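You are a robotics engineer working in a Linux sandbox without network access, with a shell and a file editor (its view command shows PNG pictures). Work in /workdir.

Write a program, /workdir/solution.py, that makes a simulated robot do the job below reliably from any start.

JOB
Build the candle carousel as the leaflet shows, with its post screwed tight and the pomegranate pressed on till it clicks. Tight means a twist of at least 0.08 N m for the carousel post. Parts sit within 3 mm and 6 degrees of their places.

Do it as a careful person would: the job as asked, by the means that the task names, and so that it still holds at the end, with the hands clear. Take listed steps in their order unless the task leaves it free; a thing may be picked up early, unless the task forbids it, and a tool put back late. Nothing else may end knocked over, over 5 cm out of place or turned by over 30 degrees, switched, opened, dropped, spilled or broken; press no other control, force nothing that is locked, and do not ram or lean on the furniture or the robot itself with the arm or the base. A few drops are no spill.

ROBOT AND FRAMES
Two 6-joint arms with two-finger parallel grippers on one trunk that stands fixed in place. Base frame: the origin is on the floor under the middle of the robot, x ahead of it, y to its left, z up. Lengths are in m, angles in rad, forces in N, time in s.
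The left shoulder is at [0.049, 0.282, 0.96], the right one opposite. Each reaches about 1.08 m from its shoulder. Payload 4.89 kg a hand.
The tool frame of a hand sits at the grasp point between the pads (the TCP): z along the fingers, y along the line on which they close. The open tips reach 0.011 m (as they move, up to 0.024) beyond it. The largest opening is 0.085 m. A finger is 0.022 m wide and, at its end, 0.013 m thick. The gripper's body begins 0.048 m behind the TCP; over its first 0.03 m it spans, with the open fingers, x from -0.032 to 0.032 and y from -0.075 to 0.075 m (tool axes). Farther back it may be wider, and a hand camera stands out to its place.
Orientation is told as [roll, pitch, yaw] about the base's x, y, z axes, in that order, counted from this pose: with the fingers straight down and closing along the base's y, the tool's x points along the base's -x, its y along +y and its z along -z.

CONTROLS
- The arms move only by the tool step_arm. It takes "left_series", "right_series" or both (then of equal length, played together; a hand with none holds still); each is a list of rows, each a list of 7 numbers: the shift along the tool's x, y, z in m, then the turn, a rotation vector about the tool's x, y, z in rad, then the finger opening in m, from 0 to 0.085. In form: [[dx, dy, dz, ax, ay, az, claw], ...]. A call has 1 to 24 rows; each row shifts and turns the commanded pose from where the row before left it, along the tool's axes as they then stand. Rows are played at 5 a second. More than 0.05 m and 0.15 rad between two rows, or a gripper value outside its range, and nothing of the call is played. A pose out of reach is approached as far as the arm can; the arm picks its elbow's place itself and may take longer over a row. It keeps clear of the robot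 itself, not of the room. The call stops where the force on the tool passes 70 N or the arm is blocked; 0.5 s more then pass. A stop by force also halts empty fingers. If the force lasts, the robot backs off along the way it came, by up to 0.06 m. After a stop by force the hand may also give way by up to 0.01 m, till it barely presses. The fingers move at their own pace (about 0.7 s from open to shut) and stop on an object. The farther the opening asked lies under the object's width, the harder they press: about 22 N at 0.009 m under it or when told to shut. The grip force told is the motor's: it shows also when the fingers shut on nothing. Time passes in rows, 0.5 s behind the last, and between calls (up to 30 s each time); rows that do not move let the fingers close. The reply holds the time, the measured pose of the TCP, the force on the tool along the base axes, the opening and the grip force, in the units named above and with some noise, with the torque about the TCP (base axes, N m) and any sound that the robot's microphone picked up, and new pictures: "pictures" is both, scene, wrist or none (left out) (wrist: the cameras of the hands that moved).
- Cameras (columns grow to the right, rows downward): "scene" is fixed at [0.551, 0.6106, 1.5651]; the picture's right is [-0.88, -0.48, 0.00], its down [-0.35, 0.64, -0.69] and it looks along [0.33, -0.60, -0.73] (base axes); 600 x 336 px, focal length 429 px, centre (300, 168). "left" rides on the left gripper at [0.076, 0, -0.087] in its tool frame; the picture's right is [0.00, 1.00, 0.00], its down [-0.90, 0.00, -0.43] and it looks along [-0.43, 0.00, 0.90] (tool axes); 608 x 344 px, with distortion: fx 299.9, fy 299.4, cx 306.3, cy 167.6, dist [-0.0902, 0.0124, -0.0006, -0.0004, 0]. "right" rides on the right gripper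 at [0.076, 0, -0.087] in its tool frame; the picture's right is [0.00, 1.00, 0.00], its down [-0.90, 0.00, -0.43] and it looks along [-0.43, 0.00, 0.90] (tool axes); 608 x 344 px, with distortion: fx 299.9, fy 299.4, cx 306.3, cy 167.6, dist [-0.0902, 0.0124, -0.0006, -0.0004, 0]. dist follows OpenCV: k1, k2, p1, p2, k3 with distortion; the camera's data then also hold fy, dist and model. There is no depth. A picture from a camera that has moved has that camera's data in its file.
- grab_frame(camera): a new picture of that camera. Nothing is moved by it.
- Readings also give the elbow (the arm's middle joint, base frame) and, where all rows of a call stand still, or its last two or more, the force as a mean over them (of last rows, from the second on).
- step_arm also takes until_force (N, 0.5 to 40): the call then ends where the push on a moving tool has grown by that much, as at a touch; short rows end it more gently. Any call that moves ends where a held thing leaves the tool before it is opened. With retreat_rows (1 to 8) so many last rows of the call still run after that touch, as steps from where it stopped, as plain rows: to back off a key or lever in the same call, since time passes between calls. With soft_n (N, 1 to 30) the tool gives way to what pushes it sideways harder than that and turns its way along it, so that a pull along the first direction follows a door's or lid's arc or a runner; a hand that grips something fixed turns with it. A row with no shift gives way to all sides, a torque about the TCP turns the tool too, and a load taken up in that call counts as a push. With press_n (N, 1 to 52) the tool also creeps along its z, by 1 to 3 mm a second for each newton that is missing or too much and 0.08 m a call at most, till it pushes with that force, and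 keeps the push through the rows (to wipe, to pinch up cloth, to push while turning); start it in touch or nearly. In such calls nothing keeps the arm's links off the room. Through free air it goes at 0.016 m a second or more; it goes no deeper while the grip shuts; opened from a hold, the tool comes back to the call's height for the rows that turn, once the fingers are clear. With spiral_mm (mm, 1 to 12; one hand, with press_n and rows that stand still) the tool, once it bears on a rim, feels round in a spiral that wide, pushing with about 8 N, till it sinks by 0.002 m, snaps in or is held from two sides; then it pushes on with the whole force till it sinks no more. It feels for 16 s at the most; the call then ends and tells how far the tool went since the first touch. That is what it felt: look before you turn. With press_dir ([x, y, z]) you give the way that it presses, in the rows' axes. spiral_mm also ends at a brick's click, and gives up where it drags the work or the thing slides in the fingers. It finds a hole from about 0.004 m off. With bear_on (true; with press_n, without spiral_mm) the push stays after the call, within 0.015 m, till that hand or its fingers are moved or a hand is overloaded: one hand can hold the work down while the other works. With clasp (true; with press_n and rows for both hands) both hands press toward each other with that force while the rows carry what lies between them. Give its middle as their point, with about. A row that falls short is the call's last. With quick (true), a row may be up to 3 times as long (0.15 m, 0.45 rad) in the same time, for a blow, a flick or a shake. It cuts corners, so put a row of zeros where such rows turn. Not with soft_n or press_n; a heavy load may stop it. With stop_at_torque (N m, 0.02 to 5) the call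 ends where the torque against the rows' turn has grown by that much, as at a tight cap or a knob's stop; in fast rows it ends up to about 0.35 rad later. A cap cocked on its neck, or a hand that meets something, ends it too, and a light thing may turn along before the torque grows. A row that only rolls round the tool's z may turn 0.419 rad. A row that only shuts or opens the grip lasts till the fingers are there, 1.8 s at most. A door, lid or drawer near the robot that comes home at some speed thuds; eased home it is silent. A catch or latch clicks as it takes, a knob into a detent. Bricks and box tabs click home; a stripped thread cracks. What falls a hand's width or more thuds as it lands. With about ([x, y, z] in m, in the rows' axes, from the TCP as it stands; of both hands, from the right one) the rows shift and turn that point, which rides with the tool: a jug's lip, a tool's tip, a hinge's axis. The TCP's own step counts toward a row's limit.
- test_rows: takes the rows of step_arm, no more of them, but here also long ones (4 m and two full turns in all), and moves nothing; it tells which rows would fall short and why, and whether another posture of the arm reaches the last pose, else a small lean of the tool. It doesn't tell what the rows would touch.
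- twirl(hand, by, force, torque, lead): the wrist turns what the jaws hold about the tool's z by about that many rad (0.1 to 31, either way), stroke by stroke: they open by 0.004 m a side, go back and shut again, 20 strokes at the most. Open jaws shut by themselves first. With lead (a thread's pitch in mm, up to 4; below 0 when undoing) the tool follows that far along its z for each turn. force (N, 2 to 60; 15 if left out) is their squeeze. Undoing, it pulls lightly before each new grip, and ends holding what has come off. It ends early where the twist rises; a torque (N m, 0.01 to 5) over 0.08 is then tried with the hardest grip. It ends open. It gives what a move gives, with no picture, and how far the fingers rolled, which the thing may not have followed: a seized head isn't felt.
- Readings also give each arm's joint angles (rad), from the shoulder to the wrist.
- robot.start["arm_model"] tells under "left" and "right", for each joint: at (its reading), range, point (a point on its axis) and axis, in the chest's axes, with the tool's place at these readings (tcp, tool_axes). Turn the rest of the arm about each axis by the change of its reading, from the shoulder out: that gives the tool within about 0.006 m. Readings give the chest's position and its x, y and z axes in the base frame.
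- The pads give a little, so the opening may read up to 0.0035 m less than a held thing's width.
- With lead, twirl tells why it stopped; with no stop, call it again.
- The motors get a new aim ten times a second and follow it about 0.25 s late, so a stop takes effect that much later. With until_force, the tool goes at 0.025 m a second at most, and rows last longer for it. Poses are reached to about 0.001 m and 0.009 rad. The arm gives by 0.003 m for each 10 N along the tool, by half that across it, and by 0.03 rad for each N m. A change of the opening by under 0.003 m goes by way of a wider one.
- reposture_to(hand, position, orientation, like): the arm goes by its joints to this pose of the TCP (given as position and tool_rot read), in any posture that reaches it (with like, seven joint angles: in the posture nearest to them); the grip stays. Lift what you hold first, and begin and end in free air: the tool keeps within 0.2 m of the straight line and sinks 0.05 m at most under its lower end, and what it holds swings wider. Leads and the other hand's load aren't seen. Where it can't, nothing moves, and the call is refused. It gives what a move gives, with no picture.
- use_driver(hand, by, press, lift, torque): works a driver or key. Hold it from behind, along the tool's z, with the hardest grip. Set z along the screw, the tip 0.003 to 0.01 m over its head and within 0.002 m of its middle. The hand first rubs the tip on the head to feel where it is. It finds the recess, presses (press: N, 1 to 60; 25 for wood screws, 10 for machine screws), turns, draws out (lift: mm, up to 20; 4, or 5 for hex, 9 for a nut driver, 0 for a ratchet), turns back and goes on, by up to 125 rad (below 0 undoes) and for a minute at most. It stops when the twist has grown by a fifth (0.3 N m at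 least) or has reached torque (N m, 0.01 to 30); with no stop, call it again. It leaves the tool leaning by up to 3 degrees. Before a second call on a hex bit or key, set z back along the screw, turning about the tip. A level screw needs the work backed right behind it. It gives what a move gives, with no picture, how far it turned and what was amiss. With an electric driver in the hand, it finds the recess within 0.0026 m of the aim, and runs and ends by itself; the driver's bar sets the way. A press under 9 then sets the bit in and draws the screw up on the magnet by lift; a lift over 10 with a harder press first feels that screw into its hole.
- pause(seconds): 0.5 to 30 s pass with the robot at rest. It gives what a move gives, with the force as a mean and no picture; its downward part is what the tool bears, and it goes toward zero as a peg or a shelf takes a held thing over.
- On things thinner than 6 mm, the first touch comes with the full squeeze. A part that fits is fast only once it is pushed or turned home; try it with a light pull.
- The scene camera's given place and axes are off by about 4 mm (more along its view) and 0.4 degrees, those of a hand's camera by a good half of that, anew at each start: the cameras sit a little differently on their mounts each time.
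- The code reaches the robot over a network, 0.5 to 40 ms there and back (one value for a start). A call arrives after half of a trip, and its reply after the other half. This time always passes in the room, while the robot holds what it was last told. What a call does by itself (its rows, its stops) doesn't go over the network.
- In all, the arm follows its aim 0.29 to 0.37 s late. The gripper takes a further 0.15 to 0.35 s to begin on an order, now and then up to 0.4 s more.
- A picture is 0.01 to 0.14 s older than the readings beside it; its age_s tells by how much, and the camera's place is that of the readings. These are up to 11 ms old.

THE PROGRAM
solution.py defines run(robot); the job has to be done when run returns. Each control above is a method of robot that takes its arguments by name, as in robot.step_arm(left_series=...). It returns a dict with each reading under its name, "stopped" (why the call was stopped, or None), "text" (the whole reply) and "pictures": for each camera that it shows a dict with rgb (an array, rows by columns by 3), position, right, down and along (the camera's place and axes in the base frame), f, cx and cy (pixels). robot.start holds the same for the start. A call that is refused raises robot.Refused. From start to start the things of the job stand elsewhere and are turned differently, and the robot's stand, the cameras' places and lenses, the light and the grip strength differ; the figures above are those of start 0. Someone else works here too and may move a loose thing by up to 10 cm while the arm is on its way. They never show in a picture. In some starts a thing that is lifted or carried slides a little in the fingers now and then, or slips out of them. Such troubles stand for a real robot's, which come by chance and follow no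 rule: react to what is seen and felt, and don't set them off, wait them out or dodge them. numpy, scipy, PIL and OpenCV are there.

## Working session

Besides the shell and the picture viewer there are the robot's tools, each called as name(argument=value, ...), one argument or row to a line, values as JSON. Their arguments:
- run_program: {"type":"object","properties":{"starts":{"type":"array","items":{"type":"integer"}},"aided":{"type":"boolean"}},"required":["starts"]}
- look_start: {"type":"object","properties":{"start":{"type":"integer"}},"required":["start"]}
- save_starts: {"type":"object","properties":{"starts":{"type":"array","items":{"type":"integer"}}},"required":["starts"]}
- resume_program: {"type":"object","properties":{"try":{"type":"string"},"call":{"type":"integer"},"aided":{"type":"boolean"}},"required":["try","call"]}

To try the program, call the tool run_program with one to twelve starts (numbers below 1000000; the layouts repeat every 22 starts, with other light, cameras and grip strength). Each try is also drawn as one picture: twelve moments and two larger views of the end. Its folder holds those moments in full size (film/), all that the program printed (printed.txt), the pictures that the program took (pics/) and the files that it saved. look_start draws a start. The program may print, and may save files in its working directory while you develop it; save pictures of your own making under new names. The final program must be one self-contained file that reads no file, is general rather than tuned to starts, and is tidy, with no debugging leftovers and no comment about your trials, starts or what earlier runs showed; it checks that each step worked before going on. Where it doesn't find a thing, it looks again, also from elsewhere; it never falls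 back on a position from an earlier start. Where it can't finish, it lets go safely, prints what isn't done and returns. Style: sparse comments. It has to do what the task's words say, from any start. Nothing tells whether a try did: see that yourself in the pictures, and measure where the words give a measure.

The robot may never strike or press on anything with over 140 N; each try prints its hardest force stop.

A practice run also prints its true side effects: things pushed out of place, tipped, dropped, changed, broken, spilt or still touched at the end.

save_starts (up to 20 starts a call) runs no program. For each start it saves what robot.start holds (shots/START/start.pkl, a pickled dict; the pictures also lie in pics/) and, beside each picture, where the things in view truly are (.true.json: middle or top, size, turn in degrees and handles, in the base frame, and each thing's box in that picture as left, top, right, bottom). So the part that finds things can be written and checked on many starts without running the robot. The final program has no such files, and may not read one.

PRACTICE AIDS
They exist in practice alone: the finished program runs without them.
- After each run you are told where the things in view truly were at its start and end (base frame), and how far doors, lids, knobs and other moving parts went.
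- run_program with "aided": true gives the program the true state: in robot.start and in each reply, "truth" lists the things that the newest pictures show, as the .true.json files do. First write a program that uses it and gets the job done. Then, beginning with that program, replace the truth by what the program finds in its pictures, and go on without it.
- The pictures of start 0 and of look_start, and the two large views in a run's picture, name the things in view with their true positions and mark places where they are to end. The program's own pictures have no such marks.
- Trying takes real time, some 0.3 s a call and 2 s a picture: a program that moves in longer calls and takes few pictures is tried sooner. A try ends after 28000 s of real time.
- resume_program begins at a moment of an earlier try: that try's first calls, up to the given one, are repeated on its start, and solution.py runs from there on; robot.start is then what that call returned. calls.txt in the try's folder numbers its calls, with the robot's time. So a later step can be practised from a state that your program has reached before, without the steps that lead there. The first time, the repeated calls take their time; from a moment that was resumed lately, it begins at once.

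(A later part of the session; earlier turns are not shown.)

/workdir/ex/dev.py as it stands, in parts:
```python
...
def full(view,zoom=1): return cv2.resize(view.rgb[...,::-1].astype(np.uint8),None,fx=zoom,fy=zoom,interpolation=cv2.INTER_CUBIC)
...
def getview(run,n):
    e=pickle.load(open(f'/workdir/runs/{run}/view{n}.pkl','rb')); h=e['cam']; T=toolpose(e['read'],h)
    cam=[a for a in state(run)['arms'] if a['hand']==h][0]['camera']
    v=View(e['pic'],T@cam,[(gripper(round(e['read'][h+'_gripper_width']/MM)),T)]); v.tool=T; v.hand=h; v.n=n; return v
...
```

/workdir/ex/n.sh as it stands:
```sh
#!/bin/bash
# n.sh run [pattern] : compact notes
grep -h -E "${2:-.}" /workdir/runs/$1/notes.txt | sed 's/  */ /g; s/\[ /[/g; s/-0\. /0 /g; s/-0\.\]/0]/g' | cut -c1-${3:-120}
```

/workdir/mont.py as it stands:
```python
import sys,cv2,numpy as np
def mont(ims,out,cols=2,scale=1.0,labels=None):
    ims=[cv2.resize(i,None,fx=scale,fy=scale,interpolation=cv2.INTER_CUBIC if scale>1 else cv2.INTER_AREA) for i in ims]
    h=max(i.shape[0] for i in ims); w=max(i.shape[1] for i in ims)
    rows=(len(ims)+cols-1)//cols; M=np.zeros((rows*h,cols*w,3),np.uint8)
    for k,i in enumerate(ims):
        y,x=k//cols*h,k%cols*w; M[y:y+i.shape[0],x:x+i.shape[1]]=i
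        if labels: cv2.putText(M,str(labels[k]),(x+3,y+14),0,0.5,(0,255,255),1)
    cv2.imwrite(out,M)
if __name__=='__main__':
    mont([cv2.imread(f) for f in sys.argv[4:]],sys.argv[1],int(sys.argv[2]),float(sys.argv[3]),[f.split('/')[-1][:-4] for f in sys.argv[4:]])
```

run_program(
  starts=[0,1,3,10],
)

```text
start 0: the program ran to its end; ended at 531 s after 161 calls; force stops 0; side effects: none; picture: runs/026_start0/film.png
truly, at the start (base frame, m): red tealight middle [0.936, 0.156, 0.751], turned 103.0 degrees; red tealight middle [0.881, 0.261, 0.751], turned 13.0 degrees; red tealight middle [0.883, -0.153, 0.751], turned 9.0 degrees; red tealight middle [0.843, -0.327, 0.751], turned 16.0 degrees; slotted wooden hub middle [0.908, 0.068, 0.748], turned 21.0 degrees; melon vane middle [0.708, 0.122, 0.748], turned -76.0 degrees; melon vane middle [0.748, 0.231, 0.748], turned -46.0 degrees; melon vane middle [1.035, 0.288, 0.739], turned 114.0 degrees; melon vane middle [0.967, -0.292, 0.743], turned 172.0 degrees; melon vane middle [0.743, -0.346, 0.748], turned 21.0 degrees; melon vane middle [0.965, -0.212, 0.743], turned 169.0 degrees; carousel post middle [0.945, -0.02, 0.817], turned 0.0 degrees; pomegranate finial middle [0.801, 0.099, 0.765], turned -85.0 degrees
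truly, at the end (base frame, m): red tealight middle [0.762, 0.087, 0.758], turned -168.0 degrees; red tealight middle [0.744, 0.017, 0.769], turned 16.0 degrees; red tealight middle [0.743, -0.055, 0.769], turned -15.0 degrees; red tealight middle [0.815, -0.056, 0.769], turned 104.0 degrees; slotted wooden hub middle [0.908, 0.068, 0.748], turned 21.0 degrees; melon vane middle [0.708, 0.122, 0.748], turned -76.0 degrees; melon vane middle [0.748, 0.231, 0.748], turned -46.0 degrees; melon vane middle [1.035, 0.288, 0.739], turned 114.0 degrees; melon vane middle [0.966, -0.292, 0.743], turned 172.0 degrees; melon vane middle [0.743, -0.346, 0.748], turned 21.0 degrees; melon vane middle [0.965, -0.212, 0.743], turned 169.0 degrees; carousel post middle [0.78, -0.02, 0.835], turned -144.0 degrees; pomegranate finial middle [0.801, 0.099, 0.765], turned -85.0 degrees
[21] a post slipped out of the fingers
[33] a post slipped out of the fingers
[114] a tealight slipped out of the fingers
[124] a tealight slipped out of the fingers
[160] no grip suits a tealight
[160] no grip suits a tealight
[160] no grip suits a tealight
[160] no grip suits a tealight
[160] no grip suits a tealight
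[160] no grip suits a tealight
[160] no grip suits a tealight
[160] no grip suits a tealight
[160] no grip suits a tealight
[160] no grip suits a tealight
[160] no grip suits a tealight
[160] no grip suits a tealight
[160] no grip suits a tealight
[160] no grip suits a tealight
[160] no grip suits a tealight
[160] no grip suits a tealight
[160] no grip suits a tealight
[160] no grip suits a tealight
[160] no grip suits a tealight
[160] no grip suits a tealight
[160] no grip suits a tealight
[161] Not done: tealight, hub, vane, pomegranate.
[161] cpu 116 s, time 531.2

start 1: the program ran to its end; ended at 1040 s after 345 calls; force stops 0; side effects: none; picture: runs/026_start1/film.png
truly, at the start (base frame, m): red tealight middle [0.902, 0.375, 0.751], turned -27.0 degrees; red tealight middle [0.837, 0.339, 0.751], turned 58.0 degrees; red tealight middle [0.668, -0.226, 0.751], turned 129.0 degrees; red tealight middle [0.753, -0.099, 0.751], turned 67.0 degrees; slotted wooden hub middle [0.914, 0.132, 0.748], turned -85.0 degrees; melon vane middle [0.921, 0.214, 0.745], turned -2.0 degrees; melon vane middle [0.728, 0.149, 0.748], turned -2.0 degrees; melon vane middle [0.81, 0.246, 0.759], turned 90.0 degrees; melon vane middle [0.642, -0.112, 0.755], turned -62.0 degrees; melon vane middle [0.745, -0.186, 0.759], turned -90.0 degrees; melon vane middle [0.775, -0.292, 0.748], turned -23.0 degrees; carousel post middle [0.895, 0.03, 0.817], turned 0.0 degrees; pomegranate finial middle [0.899, -0.141, 0.765], turned 80.0 degrees; marble carousel foot middle [0.73, 0.03, 0.753], turned -90.0 degrees; carousel board middle [0.785, 0.03, 0.746], turned -90.0 degrees
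truly, at the end (base frame, m): red tealight middle [0.902, 0.375, 0.751], turned -27.0 degrees; red tealight middle [0.837, 0.339, 0.751], turned 59.0 degrees; red tealight middle [0.668, -0.226, 0.751], turned 129.0 degrees; red tealight middle [0.753, -0.099, 0.751], turned 67.0 degrees; slotted wooden hub middle [0.914, 0.132, 0.748], turned -85.0 degrees; melon vane middle [0.922, 0.214, 0.745], turned -2.0 degrees; melon vane middle [0.733, 0.172, 0.751], turned -2.0 degrees; melon vane middle [0.81, 0.246, 0.759], turned 90.0 degrees; melon vane middle [0.642, -0.112, 0.755], turned -62.0 degrees; melon vane middle [0.745, -0.186, 0.759], turned -90.0 degrees; melon vane middle [0.775, -0.292, 0.748], turned -23.0 degrees; carousel post middle [0.885, -0.222, 0.747], turned -60.0 degrees; pomegranate finial middle [0.899, -0.141, 0.765], turned 80.0 degrees
[23] a post slipped out of the fingers
[43] a post slipped out of the fingers
[93] the fingers met something on their way to a post
[120] the post didn't go in
[125] the post didn't go in
[140] the post didn't go in
[145] the post didn't go in
[165] the post didn't go in
[170] the post didn't go in
[186] the post didn't go in
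[191] the post didn't go in
[208] the post didn't go in
[213] the post didn't go in
[230] the post didn't go in
[235] the post didn't go in
[253] the post didn't go in
[258] the post didn't go in
[275] the post didn't go in
[280] the post didn't go in
[296] the post didn't go in
[301] the post didn't go in
[319] the post didn't go in
[324] the post didn't go in
[339] the post didn't go in
[345] Not done: post, tealight, hub, vane, pomegranate.
[345] cpu 309 s, time 1040.4

start 3: the program ran to its end; ended at 483 s after 128 calls; force stops 0; side effects: none; picture: runs/026_start3/film.png
truly, at the start (base frame, m): red tealight middle [0.711, 0.162, 0.751], turned 103.0 degrees; red tealight middle [0.787, 0.178, 0.751], turned -37.0 degrees; red tealight middle [0.808, -0.118, 0.751], turned 27.0 degrees; red tealight middle [0.834, -0.212, 0.751], turned -154.0 degrees; slotted wooden hub middle [0.893, -0.046, 0.748], turned 110.0 degrees; melon vane middle [0.678, 0.348, 0.748], turned -57.0 degrees; melon vane middle [0.791, 0.281, 0.748], turned 148.0 degrees; melon vane middle [0.917, 0.346, 0.746], turned -7.0 degrees; melon vane middle [0.637, -0.151, 0.748], turned -103.0 degrees; melon vane middle [0.913, -0.25, 0.743], turned 174.0 degrees; melon vane middle [0.842, -0.336, 0.743], turned 125.0 degrees; carousel post middle [0.895, 0.03, 0.817], turned 0.0 degrees; pomegranate finial middle [0.775, -0.173, 0.765], turned -97.0 degrees; marble carousel foot middle [0.73, 0.03, 0.753], turned -90.0 degrees; carousel board middle [0.785, 0.03, 0.746], turned -90.0 degrees
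truly, at the end (base frame, m): red tealight middle [0.741, 0.174, 0.751], turned 139.0 degrees; red tealight middle [0.787, 0.178, 0.751], turned -37.0 degrees; red tealight middle [0.767, -0.006, 0.769], turned -60.0 degrees; red tealight middle [0.694, -0.005, 0.769], turned -151.0 degrees; slotted wooden hub middle [0.893, -0.046, 0.748], turned 110.0 degrees; melon vane middle [0.678, 0.348, 0.748], turned -57.0 degrees; melon vane middle [0.791, 0.281, 0.748], turned 148.0 degrees; melon vane middle [0.918, 0.346, 0.746], turned -7.0 degrees; melon vane middle [0.637, -0.151, 0.748], turned -104.0 degrees; melon vane middle [0.913, -0.25, 0.743], turned 173.0 degrees; melon vane middle [0.841, -0.336, 0.743], turned 125.0 degrees; carousel post middle [0.73, 0.03, 0.835], turned 63.0 degrees; pomegranate finial middle [0.775, -0.173, 0.765], turned -97.0 degrees
[20] a post slipped out of the fingers
[41] a post slipped out of the fingers
[81] a tealight slipped out of the fingers
[92] a tealight slipped out of the fingers
[127] no grip suits a tealight
[127] no grip suits a tealight
[127] no grip suits a tealight
[127] no grip suits a tealight
[127] no grip suits a tealight
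[127] no grip suits a tealight
[127] no grip suits a tealight
[127] no grip suits a tealight
[127] no grip suits a tealight
[127] no grip suits a tealight
[127] no grip suits a tealight
[127] no grip suits a tealight
[127] no grip suits a tealight
[127] no grip suits a tealight
[127] no grip suits a tealight
[127] no grip suits a tealight
[127] no grip suits a tealight
[127] no grip suits a tealight
[127] no grip suits a tealight
[127] no grip suits a tealight
[127] no grip suits a tealight
[128] Not done: tealight, hub, vane, pomegranate.
[128] cpu 177 s, time 482.6

start 10: the program ran to its end; ended at 1016 s after 366 calls; force stops 0; side effects: none; picture: runs/026_start10/film.png
truly, at the start (base frame, m): red tealight middle [0.725, 0.336, 0.751], turned 46.0 degrees; red tealight middle [0.664, 0.32, 0.751], turned 92.0 degrees; red tealight middle [0.996, -0.199, 0.742], turned 15.0 degrees; red tealight middle [0.926, -0.176, 0.751], turned 52.0 degrees; slotted wooden hub middle [0.68, 0.155, 0.748], turned 15.0 degrees; melon vane middle [0.68, 0.246, 0.759], turned 90.0 degrees; melon vane middle [0.909, 0.296, 0.748], turned 164.0 degrees; melon vane middle [0.81, 0.246, 0.759], turned 90.0 degrees; melon vane middle [0.639, -0.185, 0.747], turned 98.0 degrees; melon vane middle [0.703, -0.299, 0.743], turned 103.0 degrees; melon vane middle [0.808, -0.114, 0.748], turned 132.0 degrees; carousel post middle [0.895, 0.03, 0.817], turned 0.0 degrees; pomegranate finial middle [0.868, -0.273, 0.765], turned -84.0 degrees; marble carousel foot middle [0.73, 0.03, 0.753], turned -90.0 degrees; carousel board middle [0.785, 0.03, 0.746], turned -90.0 degrees
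truly, at the end (base frame, m): red tealight middle [0.766, 0.066, 0.769], turned 45.0 degrees; red tealight middle [0.694, 0.067, 0.769], turned 46.0 degrees; red tealight middle [0.765, -0.006, 0.769], turned 84.0 degrees; red tealight middle [0.693, -0.005, 0.769], turned 44.0 degrees; slotted wooden hub middle [0.729, 0.03, 0.891], turned 4.0 degrees; melon vane middle [0.707, -0.016, 0.903], turned -116.0 degrees; melon vane middle [0.752, 0.077, 0.903], turned 64.0 degrees; melon vane middle [0.781, 0.034, 0.903], turned 4.0 degrees; melon vane middle [0.678, 0.027, 0.903], turned -176.0 degrees; melon vane middle [0.758, -0.012, 0.903], turned -56.0 degrees; melon vane middle [0.701, 0.073, 0.903], turned 124.0 degrees; carousel post middle [0.73, 0.03, 0.835], turned 1.0 degrees; pomegranate finial middle [0.73, 0.03, 0.929], turned -132.0 degrees
[47] a tealight slipped out of the fingers
[79] a tealight slipped out of the fingers
[158] a vane slipped out of the fingers
[168] a vane slipped out of the fingers
[178] a vane slipped out of the fingers
[208] a vane slipped out of the fingers
[308] a pomegranate slipped out of the fingers
[334] a pomegranate slipped out of the fingers
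[343] a pomegranate slipped out of the fingers
[353] the hub isn't seen where it was
[356] the hub isn't seen where it was
[366] The carousel is built.
[366] cpu 173 s, time 1016.2
```

```bash
cd /workdir; ex/n.sh 026_start1 . 140 | sed -n 1,75p
```

```text
[12] found foot [0.73 0.03 0.753] tilt 0 merit 1.09
[12] found post [0.895 0.03 0.817] tilt 0 merit 1.08
[12] found vane [0.744 -0.187 0.76 ] tilt 5 merit 1.07
[12] found vane [0.642 -0.112 0.755] tilt 10 merit 1.00
[12] found vane [0.728 0.15 0.748] tilt 27 merit 0.91
[12] found vane [0.811 0.247 0.759] tilt 3 merit 1.11
[12] found vane [0.775 -0.292 0.749] tilt 27 merit 0.89
[12] found vane [0.921 0.214 0.746] tilt 29 merit 0.70
[12] found tealight [0.837 0.339 0.747] tilt 0 merit 1.02
[12] found tealight [0.902 0.375 0.747] tilt 0 merit 1.07
[12] found tealight [0.668 -0.226 0.747] tilt 0 merit 0.98
[12] found pomegranate [0.899 -0.141 0.765] tilt 0 merit 1.15
[12] found tealight [0.753 -0.099 0.747] tilt 0 merit 1.10
[12] found hub [0.914 0.132 0.748] tilt 0 merit 1.06
[12] take post [0.895 0.03 0.817] tilt 0 left set 0 grip 1 pitch -15 skew 0.0 lean 15
[13] refit post True offset 0.4 tilt 0
[20] load 0.69 0.65 0.71 0.71 mm [-0.1 0. 0. ] deg [0 0 0.]
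[21] LET GO post [0.7152, -0.0216, 0.9193]
[23] PRINT a post slipped out of the fingers
[23] look_around ['post'] 1
[24] found post [0.673 0.058 0.765] tilt 90 merit 0.88
[24] take post [0.673 0.058 0.765] tilt 90 left set 0 grip 8 pitch 60 skew 0.0 lean 30
[25] refit post False offset 0.0 tilt 90
[25] look_around ['post'] 1
[28] found post [0.643 0.058 0.759] tilt 115 merit 1.33
[28] take post [0.643 0.058 0.759] tilt 115 left set 0 grip 8 pitch 60 skew 0.0 lean 55
[30] refit vane False offset 0.0 tilt 10
[30] refit vane False offset 0.0 tilt 27
[30] refit post False offset 0.0 tilt 115
[30] look_around ['post', 'vane'] 1
[31] found post [0.66 0.058 0.773] tilt 59 merit 0.63
[31] found vane [0.644 -0.114 0.751] tilt 11 merit 0.97
[31] found vane [0.729 0.15 0.749] tilt 27 merit 0.97
[31] take post [0.66 0.058 0.773] tilt 59 left set 0 grip 0 pitch -30 skew 0.0 lean 29
[32] refit post True offset 11.9 tilt 63
[32] take post [0.662 0.058 0.767] tilt 63 left set 0 grip 5 pitch -45 skew 0.0 lean 18
[33] refit post True offset 1.7 tilt 64
[41] heard: thud
[41] LET GO post [0.7095, 0.1301, 1.0101]
[43] PRINT a post slipped out of the fingers
[43] look_around ['post'] 1
[67] found post [0.681 0.14 0.761] tilt 107 merit 1.01
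[67] take post [0.681 0.14 0.761] tilt 107 left set 0 grip 7 pitch 52 skew 0.0 lean 55
[69] refit vane False offset 0.0 tilt 27
[69] refit post False offset 0.0 tilt 107
[69] look_around ['post', 'vane'] 1
[71] found vane [0.732 0.18 0.753] tilt 134 merit 1.04
[78] found post [0.673 0.164 0.747] tilt 90 merit 0.58
[78] take post [0.673 0.164 0.747] tilt 90 left set 0 grip 8 pitch 60 skew 0.0 lean 31
[79] refit post False offset 0.0 tilt 90
[79] look_around ['post'] 1
[89] found post [0.705 0.162 0.747] tilt 90 merit 0.62
[89] take post [0.705 0.162 0.747] tilt 90 right set 1 grip 78 pitch 105 skew 0.0 lean 17
[90] refit post True offset 0.5 tilt 90
[93] PRINT the fingers met something on their way to a post
[93] take post [0.705 0.162 0.747] tilt 90 right set 1 grip 78 pitch 105 skew 0.0 lean 17
[94] refit post True offset 0.4 tilt 90
[102] lay_down post
[107] refit post True offset 4.6 tilt 90
[107] take post [0.871 -0.231 0.747] tilt 90 right set 0 grip 8 pitch 60 skew 0.0 lean 30
[108] refit post True offset 1.0 tilt 90
[116] load 0.43 0.27 0.40 0.42 mm [0 0.2 0 ] deg [0 0. 0]
[117] load 0.55 0.55 0.51 0.53 mm [0. 0.1 0.1] deg [0 0. 0]
[117] track foot True 0.72 n 101 mm [0.1 -0.3 0 ] deg [0 0 -0.2]
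[118] load 0.56 0.60 0.52 0.55 mm [0 -0.1 -0.1] deg [0 0. 0]
[119] insert post False calls 1 end mm [-1.6 -0.1 19.3] deg [0.1 -0.1 0.1]
[120] PRINT the post didn't go in
[121] load 0.56 0.50 0.51 0.49 mm [0.3 -0.6 0.5] deg [0. 0 0.]
[122] load 0.45 0.34 0.45 0.43 mm [-0.2 0.1 -0.3] deg [0 0. 0]
[122] track foot True 0.71 n 128 mm [0 0.1 0. ] deg [0 0 0.1]
[123] load 0.56 0.55 0.55 0.53 mm [-0.1 0 -0.1] deg [0. 0. 0.]
[124] insert post False calls 1 end mm [0.5 -0.3 19. ] deg [0.1 -0.1 0 ]
[125] PRINT the post didn't go in
[125] lay_down post
[129] refit post True offset 2.8 tilt 90
```

View /workdir/runs/026_start0/film.png

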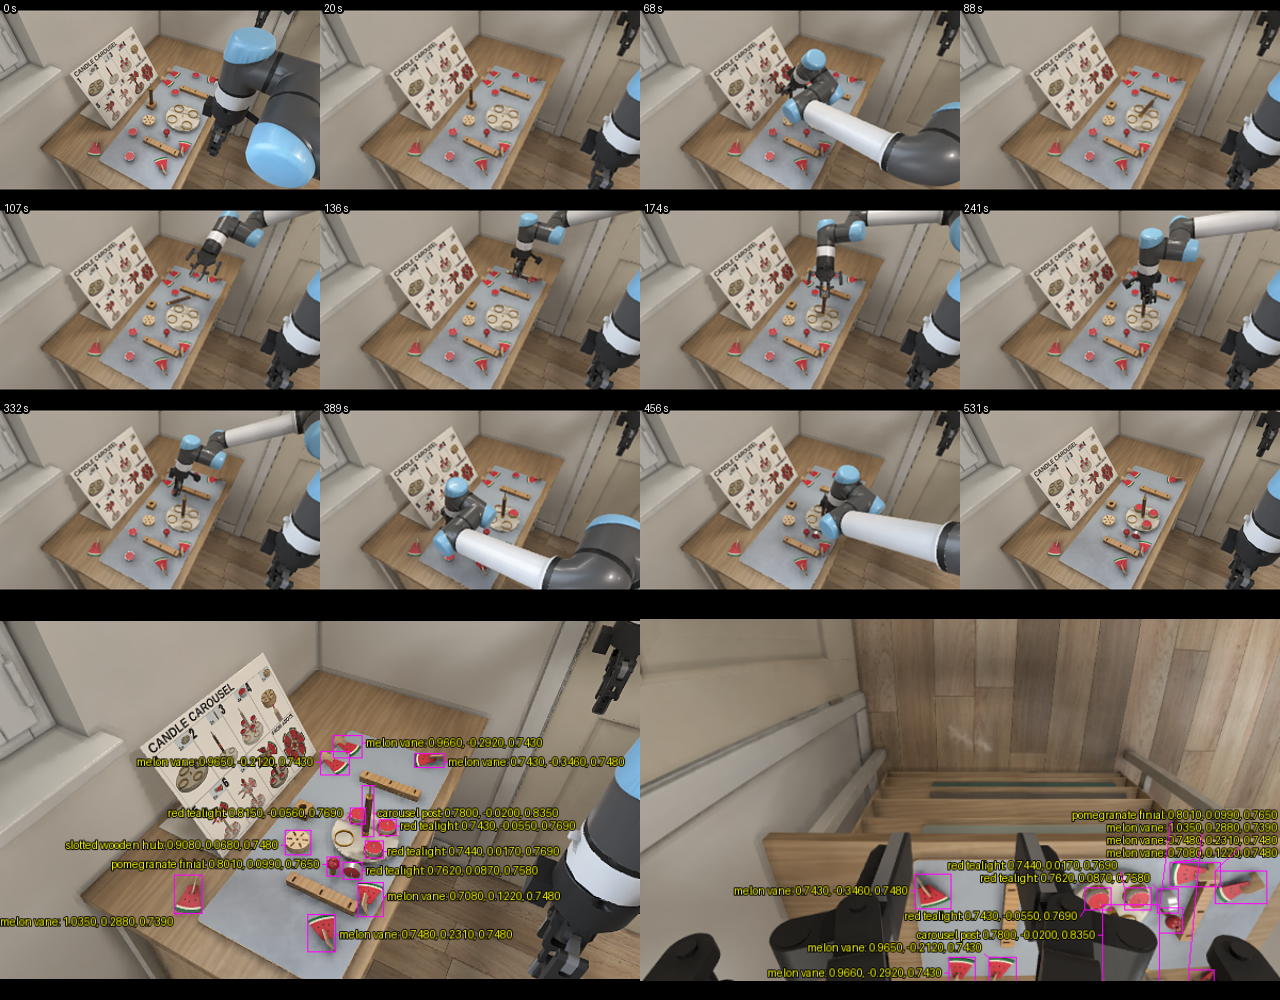

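```bash
cd /workdir; sed -n 108,126p runs/026_start1/moves.txt | cut -c1-230; ex/n.sh 026_start1 'insert|take post' 140 | tail -24; cd ex; cat show.py; python show.py 026_start1:108:post 026_start1:116:post 026_start1:118:post 026_start1:123:post
```

```text
108 step_arm right 8 {'pictures': 'wrist'} t 427.2 [0.8567, -0.1703, 0.8167] F [-0.9, 0.5, -1.3] w 0.036 
109 step_arm right 6 {'until_force': 4} t 429.7 [0.8604, -0.1816, 0.7941] F [0.2, -0.2, 0.5] w 0.036 
110 step_arm right 9 {'until_force': 3} t 432.2 [0.8647, -0.1971, 0.7682] F [-0.4, 0.4, -0.1] w 0.036 
111 step_arm right 4 {'until_force': 3} t 433.8 [0.864, -0.1977, 0.7675] F [-0.3, -0.4, 0.2] w 0.036 
112 step_arm right 4 {'until_force': 3} t 435.3 [0.8626, -0.1971, 0.7684] F [-0.9, 0.1, 0.2] w 0.036 
113 step_arm right 2 {} t 437.0 [0.8626, -0.197, 0.7683] F [-0.1, 0.6, -0.1] w 0.0159 
114 step_arm right 3 {'until_force': 12} t 438.3 [0.8624, -0.1971, 0.7757] F [1.4, 0.0, 0.0] w 0.0159 
115 step_arm right 4 {} t 439.8 [0.8628, -0.198, 0.8073] F [-0.3, 0.1, -0.8] w 0.0159 
116 step_arm right 22 {'pictures': 'wrist'} t 446.3 [0.7839, 0.0376, 0.911] F [-0.6, 0.1, -0.3] w 0.0159 
117 step_arm right 5 {'pictures': 'wrist'} t 449.2 [0.699, -0.0101, 0.9138] F [0.0, 0.3, -0.4] w 0.0159 
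118 step_arm right 4 {'pictures': 'wrist'} t 452.3 [0.7397, 0.0091, 0.9132] F [-0.7, 0.5, -1.0] w 0.0159 
119 step_arm right 9 {'until_force': 3} t 455.1 [0.741, 0.0093, 0.8909] F [0.2, 0.0, 0.8] w 0.0159 stopped in row 7 (right hand): the force on the tool changed by as much as was asked; the commanded pose now lies on the row's line
120 step_arm right 2 {} t 456.2 [0.7409, 0.0093, 0.9212] F [-0.1, -0.3, -0.5] w 0.0159 
121 step_arm right 4 {'pictures': 'wrist'} t 457.9 [0.6699, -0.0297, 0.9133] F [0.0, 0.0, 1.0] w 0.0159 
122 step_arm right 6 {'pictures': 'wrist'} t 460.9 [0.7824, 0.0347, 0.9108] F [-0.8, -0.5, -0.7] w 0.0154 
123 step_arm right 4 {'pictures': 'wrist'} t 464.1 [0.7417, 0.0117, 0.91] F [-0.6, -0.6, -0.4] w 0.0154 
124 step_arm right 8 {'until_force': 3} t 466.9 [0.7416, 0.0117, 0.8906] F [-0.3, 0.3, 1.4] w 0.0154 stopped in row 7 (right hand): the force on the tool changed by as much as was asked; the commanded pose now lies on the row's li
125 step_arm right 2 {} t 468.0 [0.7415, 0.0116, 0.9211] F [-0.1, -0.1, -0.8] w 0.0154 
126 step_arm right 24 {'pictures': 'wrist'} t 476.0 [0.8327, -0.222, 0.8159] F [-0.7, 0.7, -1.0] w 0.0154 
[169] insert post False calls 1 end mm [-1.4 0.1 30.8] deg [0 -0.2 0.2]
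[174] take post [0.867 -0.058 0.747] tilt 90 right set 0 grip 8 pitch 60 skew 0.0 lean 30
[185] insert post False calls 1 end mm [0.5 -0.8 31.2] deg [-0.2 -0.1 0.2]
[190] insert post False calls 1 end mm [-0.6 0.2 31.3] deg [-0.1 -0.1 0.2]
[195] take post [0.866 -0.057 0.747] tilt 90 right set 0 grip 8 pitch 60 skew 0.0 lean 30
[207] insert post False calls 1 end mm [1.6 -1. 28.3] deg [-0.3 -0.4 0.2]
[212] insert post False calls 1 end mm [0. 2.2 29.8] deg [0.1 -0.1 0 ]
[217] take post [0.866 -0.056 0.747] tilt 90 right set 0 grip 8 pitch 60 skew 0.0 lean 30
[229] insert post False calls 1 end mm [-0.6 0.8 30.2] deg [-0.1 0.1 -0.3]
[234] insert post False calls 1 end mm [1.4 -0.8 29.9] deg [0. 0 -0.4]
[239] take post [0.867 -0.23 0.747] tilt 90 right set 0 grip 8 pitch 60 skew 0.0 lean 30
[252] insert post False calls 1 end mm [1.3 -0.1 30.1] deg [-0.1 -0.2 0. ]
[257] insert post False calls 1 end mm [0.3 -1.3 30. ] deg [-0.1 -0.2 -0.3]
[262] take post [0.868 -0.06 0.747] tilt 90 right set 0 grip 8 pitch 60 skew 0.0 lean 30
[274] insert post False calls 1 end mm [0.6 -1.3 31. ] deg [-0.1 -0.1 0.2]
[279] insert post False calls 1 end mm [-0.6 -2. 31.1] deg [-0.2 0.1 0.1]
[284] take post [0.871 -0.235 0.747] tilt 90 right set 0 grip 8 pitch 60 skew 0.0 lean 30
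[295] insert post False calls 1 end mm [-0.8 0.9 31.5] deg [-0.2 -0.2 0.1]
[300] insert post False calls 1 end mm [0.3 -2. 31.3] deg [-0.2 -0.1 0. ]
[305] take post [0.87 -0.232 0.747] tilt 90 right set 0 grip 8 pitch 60 skew 0.0 lean 30
[318] insert post False calls 1 end mm [-0.4 -1.3 31. ] deg [0 0 0.1]
[323] insert post False calls 1 end mm [1.3 -0.6 30.9] deg [0 -0.1 -0.1]
[328] take post [0.869 -0.23 0.747] tilt 90 right set 0 grip 8 pitch 60 skew 0.0 lean 30
[338] insert post False calls 1 end mm [-0.5 -1.3 28.2] deg [-0.2 0.1 0.1]
# show.py run:call[:kind[:size]] ...  overlays of the fits made at those calls
from dev import *
ims=[]
for a in sys.argv[1:]:
    p=a.split(':'); run,n=p[0],int(p[1]); v=getview(run,n)
    if len(p)==2:
        im=full(v,1.3)
        if os.path.exists(f'/workdir/runs/{run}/events.pkl'):
          for e in events(run):
            if e[0]==n: dots(im,v,KINDS[e[2]].shape,e[4][0],1.3,size=14)
        ims.append(im); continue
    e=[e for e in events(run) if e[0]==n and e[2].startswith(p[2])][-1]; size=int(p[3]) if len(p)>3 else 130
    ims.append(draw(v,KINDS[e[2]].shape,e[4][0],size,520/size))
mont(ims,'/workdir/v.png',2 if ims[0].shape[1]>600 else 3,labels=sys.argv[1:])Traceback (most recent call last):
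  File "/workdir/ex/show.py", line 12, in <module>
    e=[e for e in events(run) if e[0]==n and e[2].startswith(p[2])][-1]; size=int(p[3]) if len(p)>3 else 130
      ~~~~~~~~~~~~~~~~~~~~~~~~~~~~~~~~~~~~~~~~~~~~~~~~~~~~~~~~~~~~~^^^^
IndexError: list index out of range
```

```bash
cd /workdir/ex; cat > t1.py <<'E'
from dev import *
ims=[]
run='026_start1'
for n in (90,108,116,174+1):
    v=getview(run,n); im=full(v,1.3); ims.append(im)
mont(ims,'/workdir/v.png',2)
E
python t1.py && echo ok; cat ../src/e_vision.py
```

```text
ok

# ---------------------------------------------------------------- pictures

EDGE_NOISE = 0.5
SWELL = 0.7


def ramp(v, low, high):
    return np.clip((v - low) / (high - low), 0, 1)


def colour_maps(rgb):
    """How well each pixel suits each colour class, from 0 to 1."""
    log = np.log(cv2.GaussianBlur(rgb, (0, 0), 0.6) + 4)
    a, b = log[..., 0] - log[..., 1], log[..., 1] - log[..., 2]
    light, warm = log.max(-1), a + b
    plain = ramp(np.abs(a), 0.2, 0.1) * ramp(np.abs(b), 0.24, 0.14)
    maps = np.ones((OTHER + 1,) + a.shape, np.float32)
    maps[RED] = ramp(a - 1.2 * np.maximum(b, 0), 0.17, 0.42) * ramp(a, 0.22, 0.4)
    maps[GREEN] = ramp(-a, 0.08, 0.25) * ramp(b, -0.02, 0.12)
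    maps[WHITE] = ramp(np.abs(a), 0.22, 0.1) * ramp(b, 0.33, 0.2) * ramp(b, -0.06, 0.02) * ramp(light, 4.0, 4.5)
    maps[BRASS] = ramp(b - np.clip(a, 0.05, 0.26), 0.13, 0.28) * ramp(a, -0.12, -0.02)
    maps[WOOD] = ramp(warm, 0.13, 0.27) * ramp(a, 0.0, 0.08) * ramp(b, 0.03, 0.12) * ramp(a - b, 0.3, 0.15)
    maps[WALNUT] = ramp(a, 0.14, 0.26) * ramp(b, 0.03, 0.15) * ramp(a - b, 0.42, 0.25) * ramp(light, 5.05, 4.75)
    maps[METAL] = plain
    maps[MIRROR] = 1 - np.maximum(maps[RED], maps[GREEN])
    maps[MAT] = ramp(warm, 0.16, 0.06) * ramp(warm, -0.35, -0.25) * ramp(np.abs(a), 0.22, 0.14) * ramp(light, 3.9, 4.4)
    around = cv2.morphologyEx(light, cv2.MORPH_CLOSE, np.ones((13, 13), np.uint8))
    maps[DARK] = ramp(around - light, 0.1, 0.35)
    maps[BLACK] = ramp(light, 4.8, 4.3)
    return maps


class View:
    """A picture with its camera; `cover` lists (shape, pose) of what may stand in front."""

    def __init__(self, picture, T, cover=()):
        self.rgb = np.asarray(picture["rgb"], np.float32)
        self.T = T
        self.focal = np.array([picture["f"], picture.get("fy", picture["f"])])
        self.middle = np.array([picture["cx"], picture["cy"]]) + PIXEL
        self.lens = np.array(picture.get("dist", np.zeros(5)), float)
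        self.size = np.array(self.rgb.shape[1::-1])
        self.maps = colour_maps(self.rgb)
        self.cover = []
        self.block(*cover)

    def block(self, *cover):
        self.cover += cover
        pixels = np.stack(np.meshgrid(*(np.arange(2, n, 4) for n in self.size)), -1)
        hidden = self.covered(self.rays(pixels.reshape(-1, 2)), np.full(pixels.size // 2, np.inf))
        hidden = cv2.dilate(hidden.reshape(pixels.shape[:2]).astype(np.uint8), np.ones((3, 3), np.uint8))
        self.clear = cv2.resize(hidden, tuple(self.size), interpolation=cv2.INTER_NEAREST) == 0

    @property
    def eye(self):
        return self.T[:3, 3]

    def distort(self, q):
        k1, k2, p1, p2, k3 = self.lens
        x, y = q[..., 0], q[..., 1]
        r = np.minimum(x * x + y * y, 2.5)
        return np.stack([x * k + 2 * p1 * x * y + p2 * (r + 2 * x * x),
                         y * k + p1 * (r + 2 * y * y) + 2 * p2 * x * y], -1)

    def project(self, points):
        q = (points - self.eye) @ self.T[:3, :3]
        return self.distort(np.clip(q[..., :2] / np.maximum(q[..., 2:], 1e-4), -3, 3)) * self.focal + self.middle

    def rays(self, pixels):
        goal = (np.asarray(pixels, float) - self.middle) / self.focal
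        q = goal.copy()
        for _ in range(6):
            q += goal - self.distort(q)
        return unit(np.concatenate([q, np.ones(q.shape[:-1] + (1,))], -1)) @ self.T[:3, :3].T

    def onto(self, pixels, height):
        rays = self.rays(pixels)
        return self.eye + rays * (height - self.eye[2]) / np.minimum(rays[..., 2:], -1e-3)

    def inside(self, pixels, margin=0):
        return ((pixels >= margin) & (pixels <= self.size - 1 - margin)).all(-1)

    def sample(self, pixels):
        flat = pixels.reshape(-1, 2).T[::-1]
        planes = [map_coordinates(self.rgb[..., c], flat, order=1, mode="nearest") for c in range(3)]
        return np.stack(planes, -1).reshape(pixels.shape[:-1] + (3,))

    def cell(self, pixels):
        u, v = np.moveaxis(np.clip(pixels + 0.5, 0, self.size - 1).astype(int), -1, 0)
        return v, u

    def shows(self, pixels):
        return self.inside(pixels) & self.clear[self.cell(pixels)]

    def suits(self, colour, pixels):
        return self.maps[(colour, *self.cell(pixels))]

    def cast(self, shape, T, rays):
        return shape.cast(apply(inv(T), self.eye), rays @ T[:3, :3])

    def covered(self, rays, distance, cover=()):
        hidden = np.zeros(len(rays), bool)
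        for shape, T in [*self.cover, *cover]:
            to = apply(T, shape.centre) - self.eye
            near = ~hidden & (np.linalg.norm(np.cross(rays, to), axis=1) < shape.radius)
            if near.any():
                hidden[near] = self.cast(shape, T, rays[near])[0] < distance[near]
        return hidden


def match_edges(view, shape, T, reach, cover=(), swell=0.0, step=4.0):
    """Pairs the visible edges of a shape with the edges found within `reach` pixels of them."""
    origin = apply(inv(T), view.eye)
    ends, t = shape.outline(origin, step * np.linalg.norm(origin - shape.centre) / view.focal[0])
    a, b = shape.corners[ends[:, 0]], shape.corners[ends[:, 1]]
    points = a + t * (b - a)
    at = view.project(apply(T, points))
    along = view.project(apply(T, points + 1e-4 * unit(b - a))) - at
    distance = np.linalg.norm(points - origin, axis=1)
    keep = view.inside(at, 3) & (np.linalg.norm(along, axis=1) * distance > 2.5e-5 * view.focal[0])
    ends, t, points, at, along, distance = (v[keep] for v in (ends, t, points, at, unit(along), distance))
    if not len(at):
        return None
    normal = along[:, ::-1] * (1, -1)
    probes = view.rays(at[:, None] + normal[:, None] * np.array([-2, -0.15, 0.15, 2])[:, None]).reshape(-1, 3)
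    depth, colour = (v.reshape(-1, 4) for v in view.cast(shape, T, probes))
    colour[colour == MIRROR] = NONE
    beyond = depth[:, 1:3] - distance[:, None]
    keep = (beyond.max(1) > -3 * MM) & (np.abs(beyond).min(1) < 10 * MM)
    keep &= (colour[:, 0] == colour[:, 1]) & (colour[:, 2] == colour[:, 3]) & (colour != OTHER).all(1)
    keep &= (colour[:, 1] != colour[:, 2])
    keep &= ~view.covered(probes, np.repeat(distance, 4), cover).reshape(-1, 4).any(1)
    if keep.sum() < 3:
        return None
    ends, t, points, at, along, normal, colour = (v[keep] for v in (ends, t, points, at, along, normal, colour))

    outward = 1.0 * (colour[:, 2] == NONE) - (colour[:, 1] == NONE)
    at = at + normal * outward[:, None] * swell
    offsets = np.arange(-reach - 2, reach + 2.1, 0.5)
    line = at[:, None] + normal[:, None] * offsets[:, None]
    profile = sum(view.sample(line + k * along[:, None]) for k in (-1, 0, 1)) / 3
    change = np.linalg.norm(profile[:, 6:-2] - profile[:, 2:-6], axis=-1)
    one, other = colour[:, 1:2], colour[:, 2:3]
    score = change / (change + 12)
    for own, facing, beside in ((one, other, line[:, :-8]), (other, one, line[:, 8:])):
        fits = np.where(own == NONE, 1 - 0.7 * view.suits(facing, beside), view.suits(own, beside))
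        score = score * (0.1 + 0.9 * fits)
    peak = (change >= np.roll(change, 1, 1)) & (change >= np.roll(change, -1, 1))
    peak[:, [0, -1]] = False
    offsets = offsets[4:-4]
    best = np.clip((peak * score * np.exp(-0.5 * (offsets / reach) ** 2)).argmax(1), 1, len(offsets) - 2)
    every = np.arange(len(at))
    left, top, right = (change[every, best + k] for k in (-1, 0, 1))
    shift = offsets[best] + 0.5 * np.clip((right - left) / np.maximum(2 * (2 * top - left - right), 1e-3), -1, 1)
    return dict(view=view, ends=ends, t=t, points=points, normal=normal, found=at + normal * shift[:, None],
                weight=(peak * score)[every, best], outward=outward)


def misfit(match, points):
    return ((match["view"].project(points) - match["found"]) * match["normal"]).sum(-1)


def spread(shift, tilt, axes=np.eye(3)):
    """Covariance of a pose from its standard deviations along and about some axes."""
    R = np.kron(np.eye(2), axes)
    return R @ np.diag(np.r_[np.ones(3) * shift, np.ones(3) * tilt] ** 2) @ R.T


def fit(shape, T, views, cover, doubt, reaches=(6, 4, 2.5, 2, 2)):
    """Lays a shape's edges on those in the pictures; gives the pose and the share and number of points found.

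    Blur and reflections let a silhouette swell or shrink, so that is fitted too."""
    anchor, prior, swell = T, np.linalg.inv(block_diag(doubt, SWELL ** 2)), 0.0
    for reach in reaches:
        matches = [m for m in (match_edges(view, shape, T, reach, cover, swell) for view in views) if m]
        if not matches:
            return T, 0.0, 0
        centre = apply(T, shape.centre)
        r, J = [], []
        for m in matches:
            points = apply(T, m["points"])
            error = misfit(m, points)
            slope = np.stack([misfit(m, points + 1e-5 * e) - error for e in (X, Y, Z)], 1) / 1e-5
            r.append(error + swell * m["outward"])
            J.append(np.c_[slope, np.cross(points - centre, slope), m["outward"]])
        r, J, weight = np.concatenate(r), np.vstack(J), np.concatenate([m["weight"] for m in matches])
        off = np.r_[centre - apply(anchor, shape.centre), rotvec(T[:3, :3] @ anchor[:3, :3].T), swell]
        step = np.zeros(7)
        for _ in range(5):
            w = weight / (1 + ((r + J @ step) / (reach / 4)) ** 2) / EDGE_NOISE ** 2
            step = -np.linalg.solve((J.T * w) @ J + prior, (J.T * w) @ r + prior @ off)
        T, swell = nudge(T, centre, step[:6]), swell + step[6]
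    likely = 0.5 + 0.5 * MM * views[0].focal[0] / min(np.linalg.norm(view.eye - centre) for view in views)
    found = ramp(weight, 0.08, 0.3) * ramp(np.abs(r + J @ step), 1.2, 0.5) * ramp(abs(swell), 2 * likely, likely)
    return T, found.sum() / (len(found) + 2), found.sum()
```

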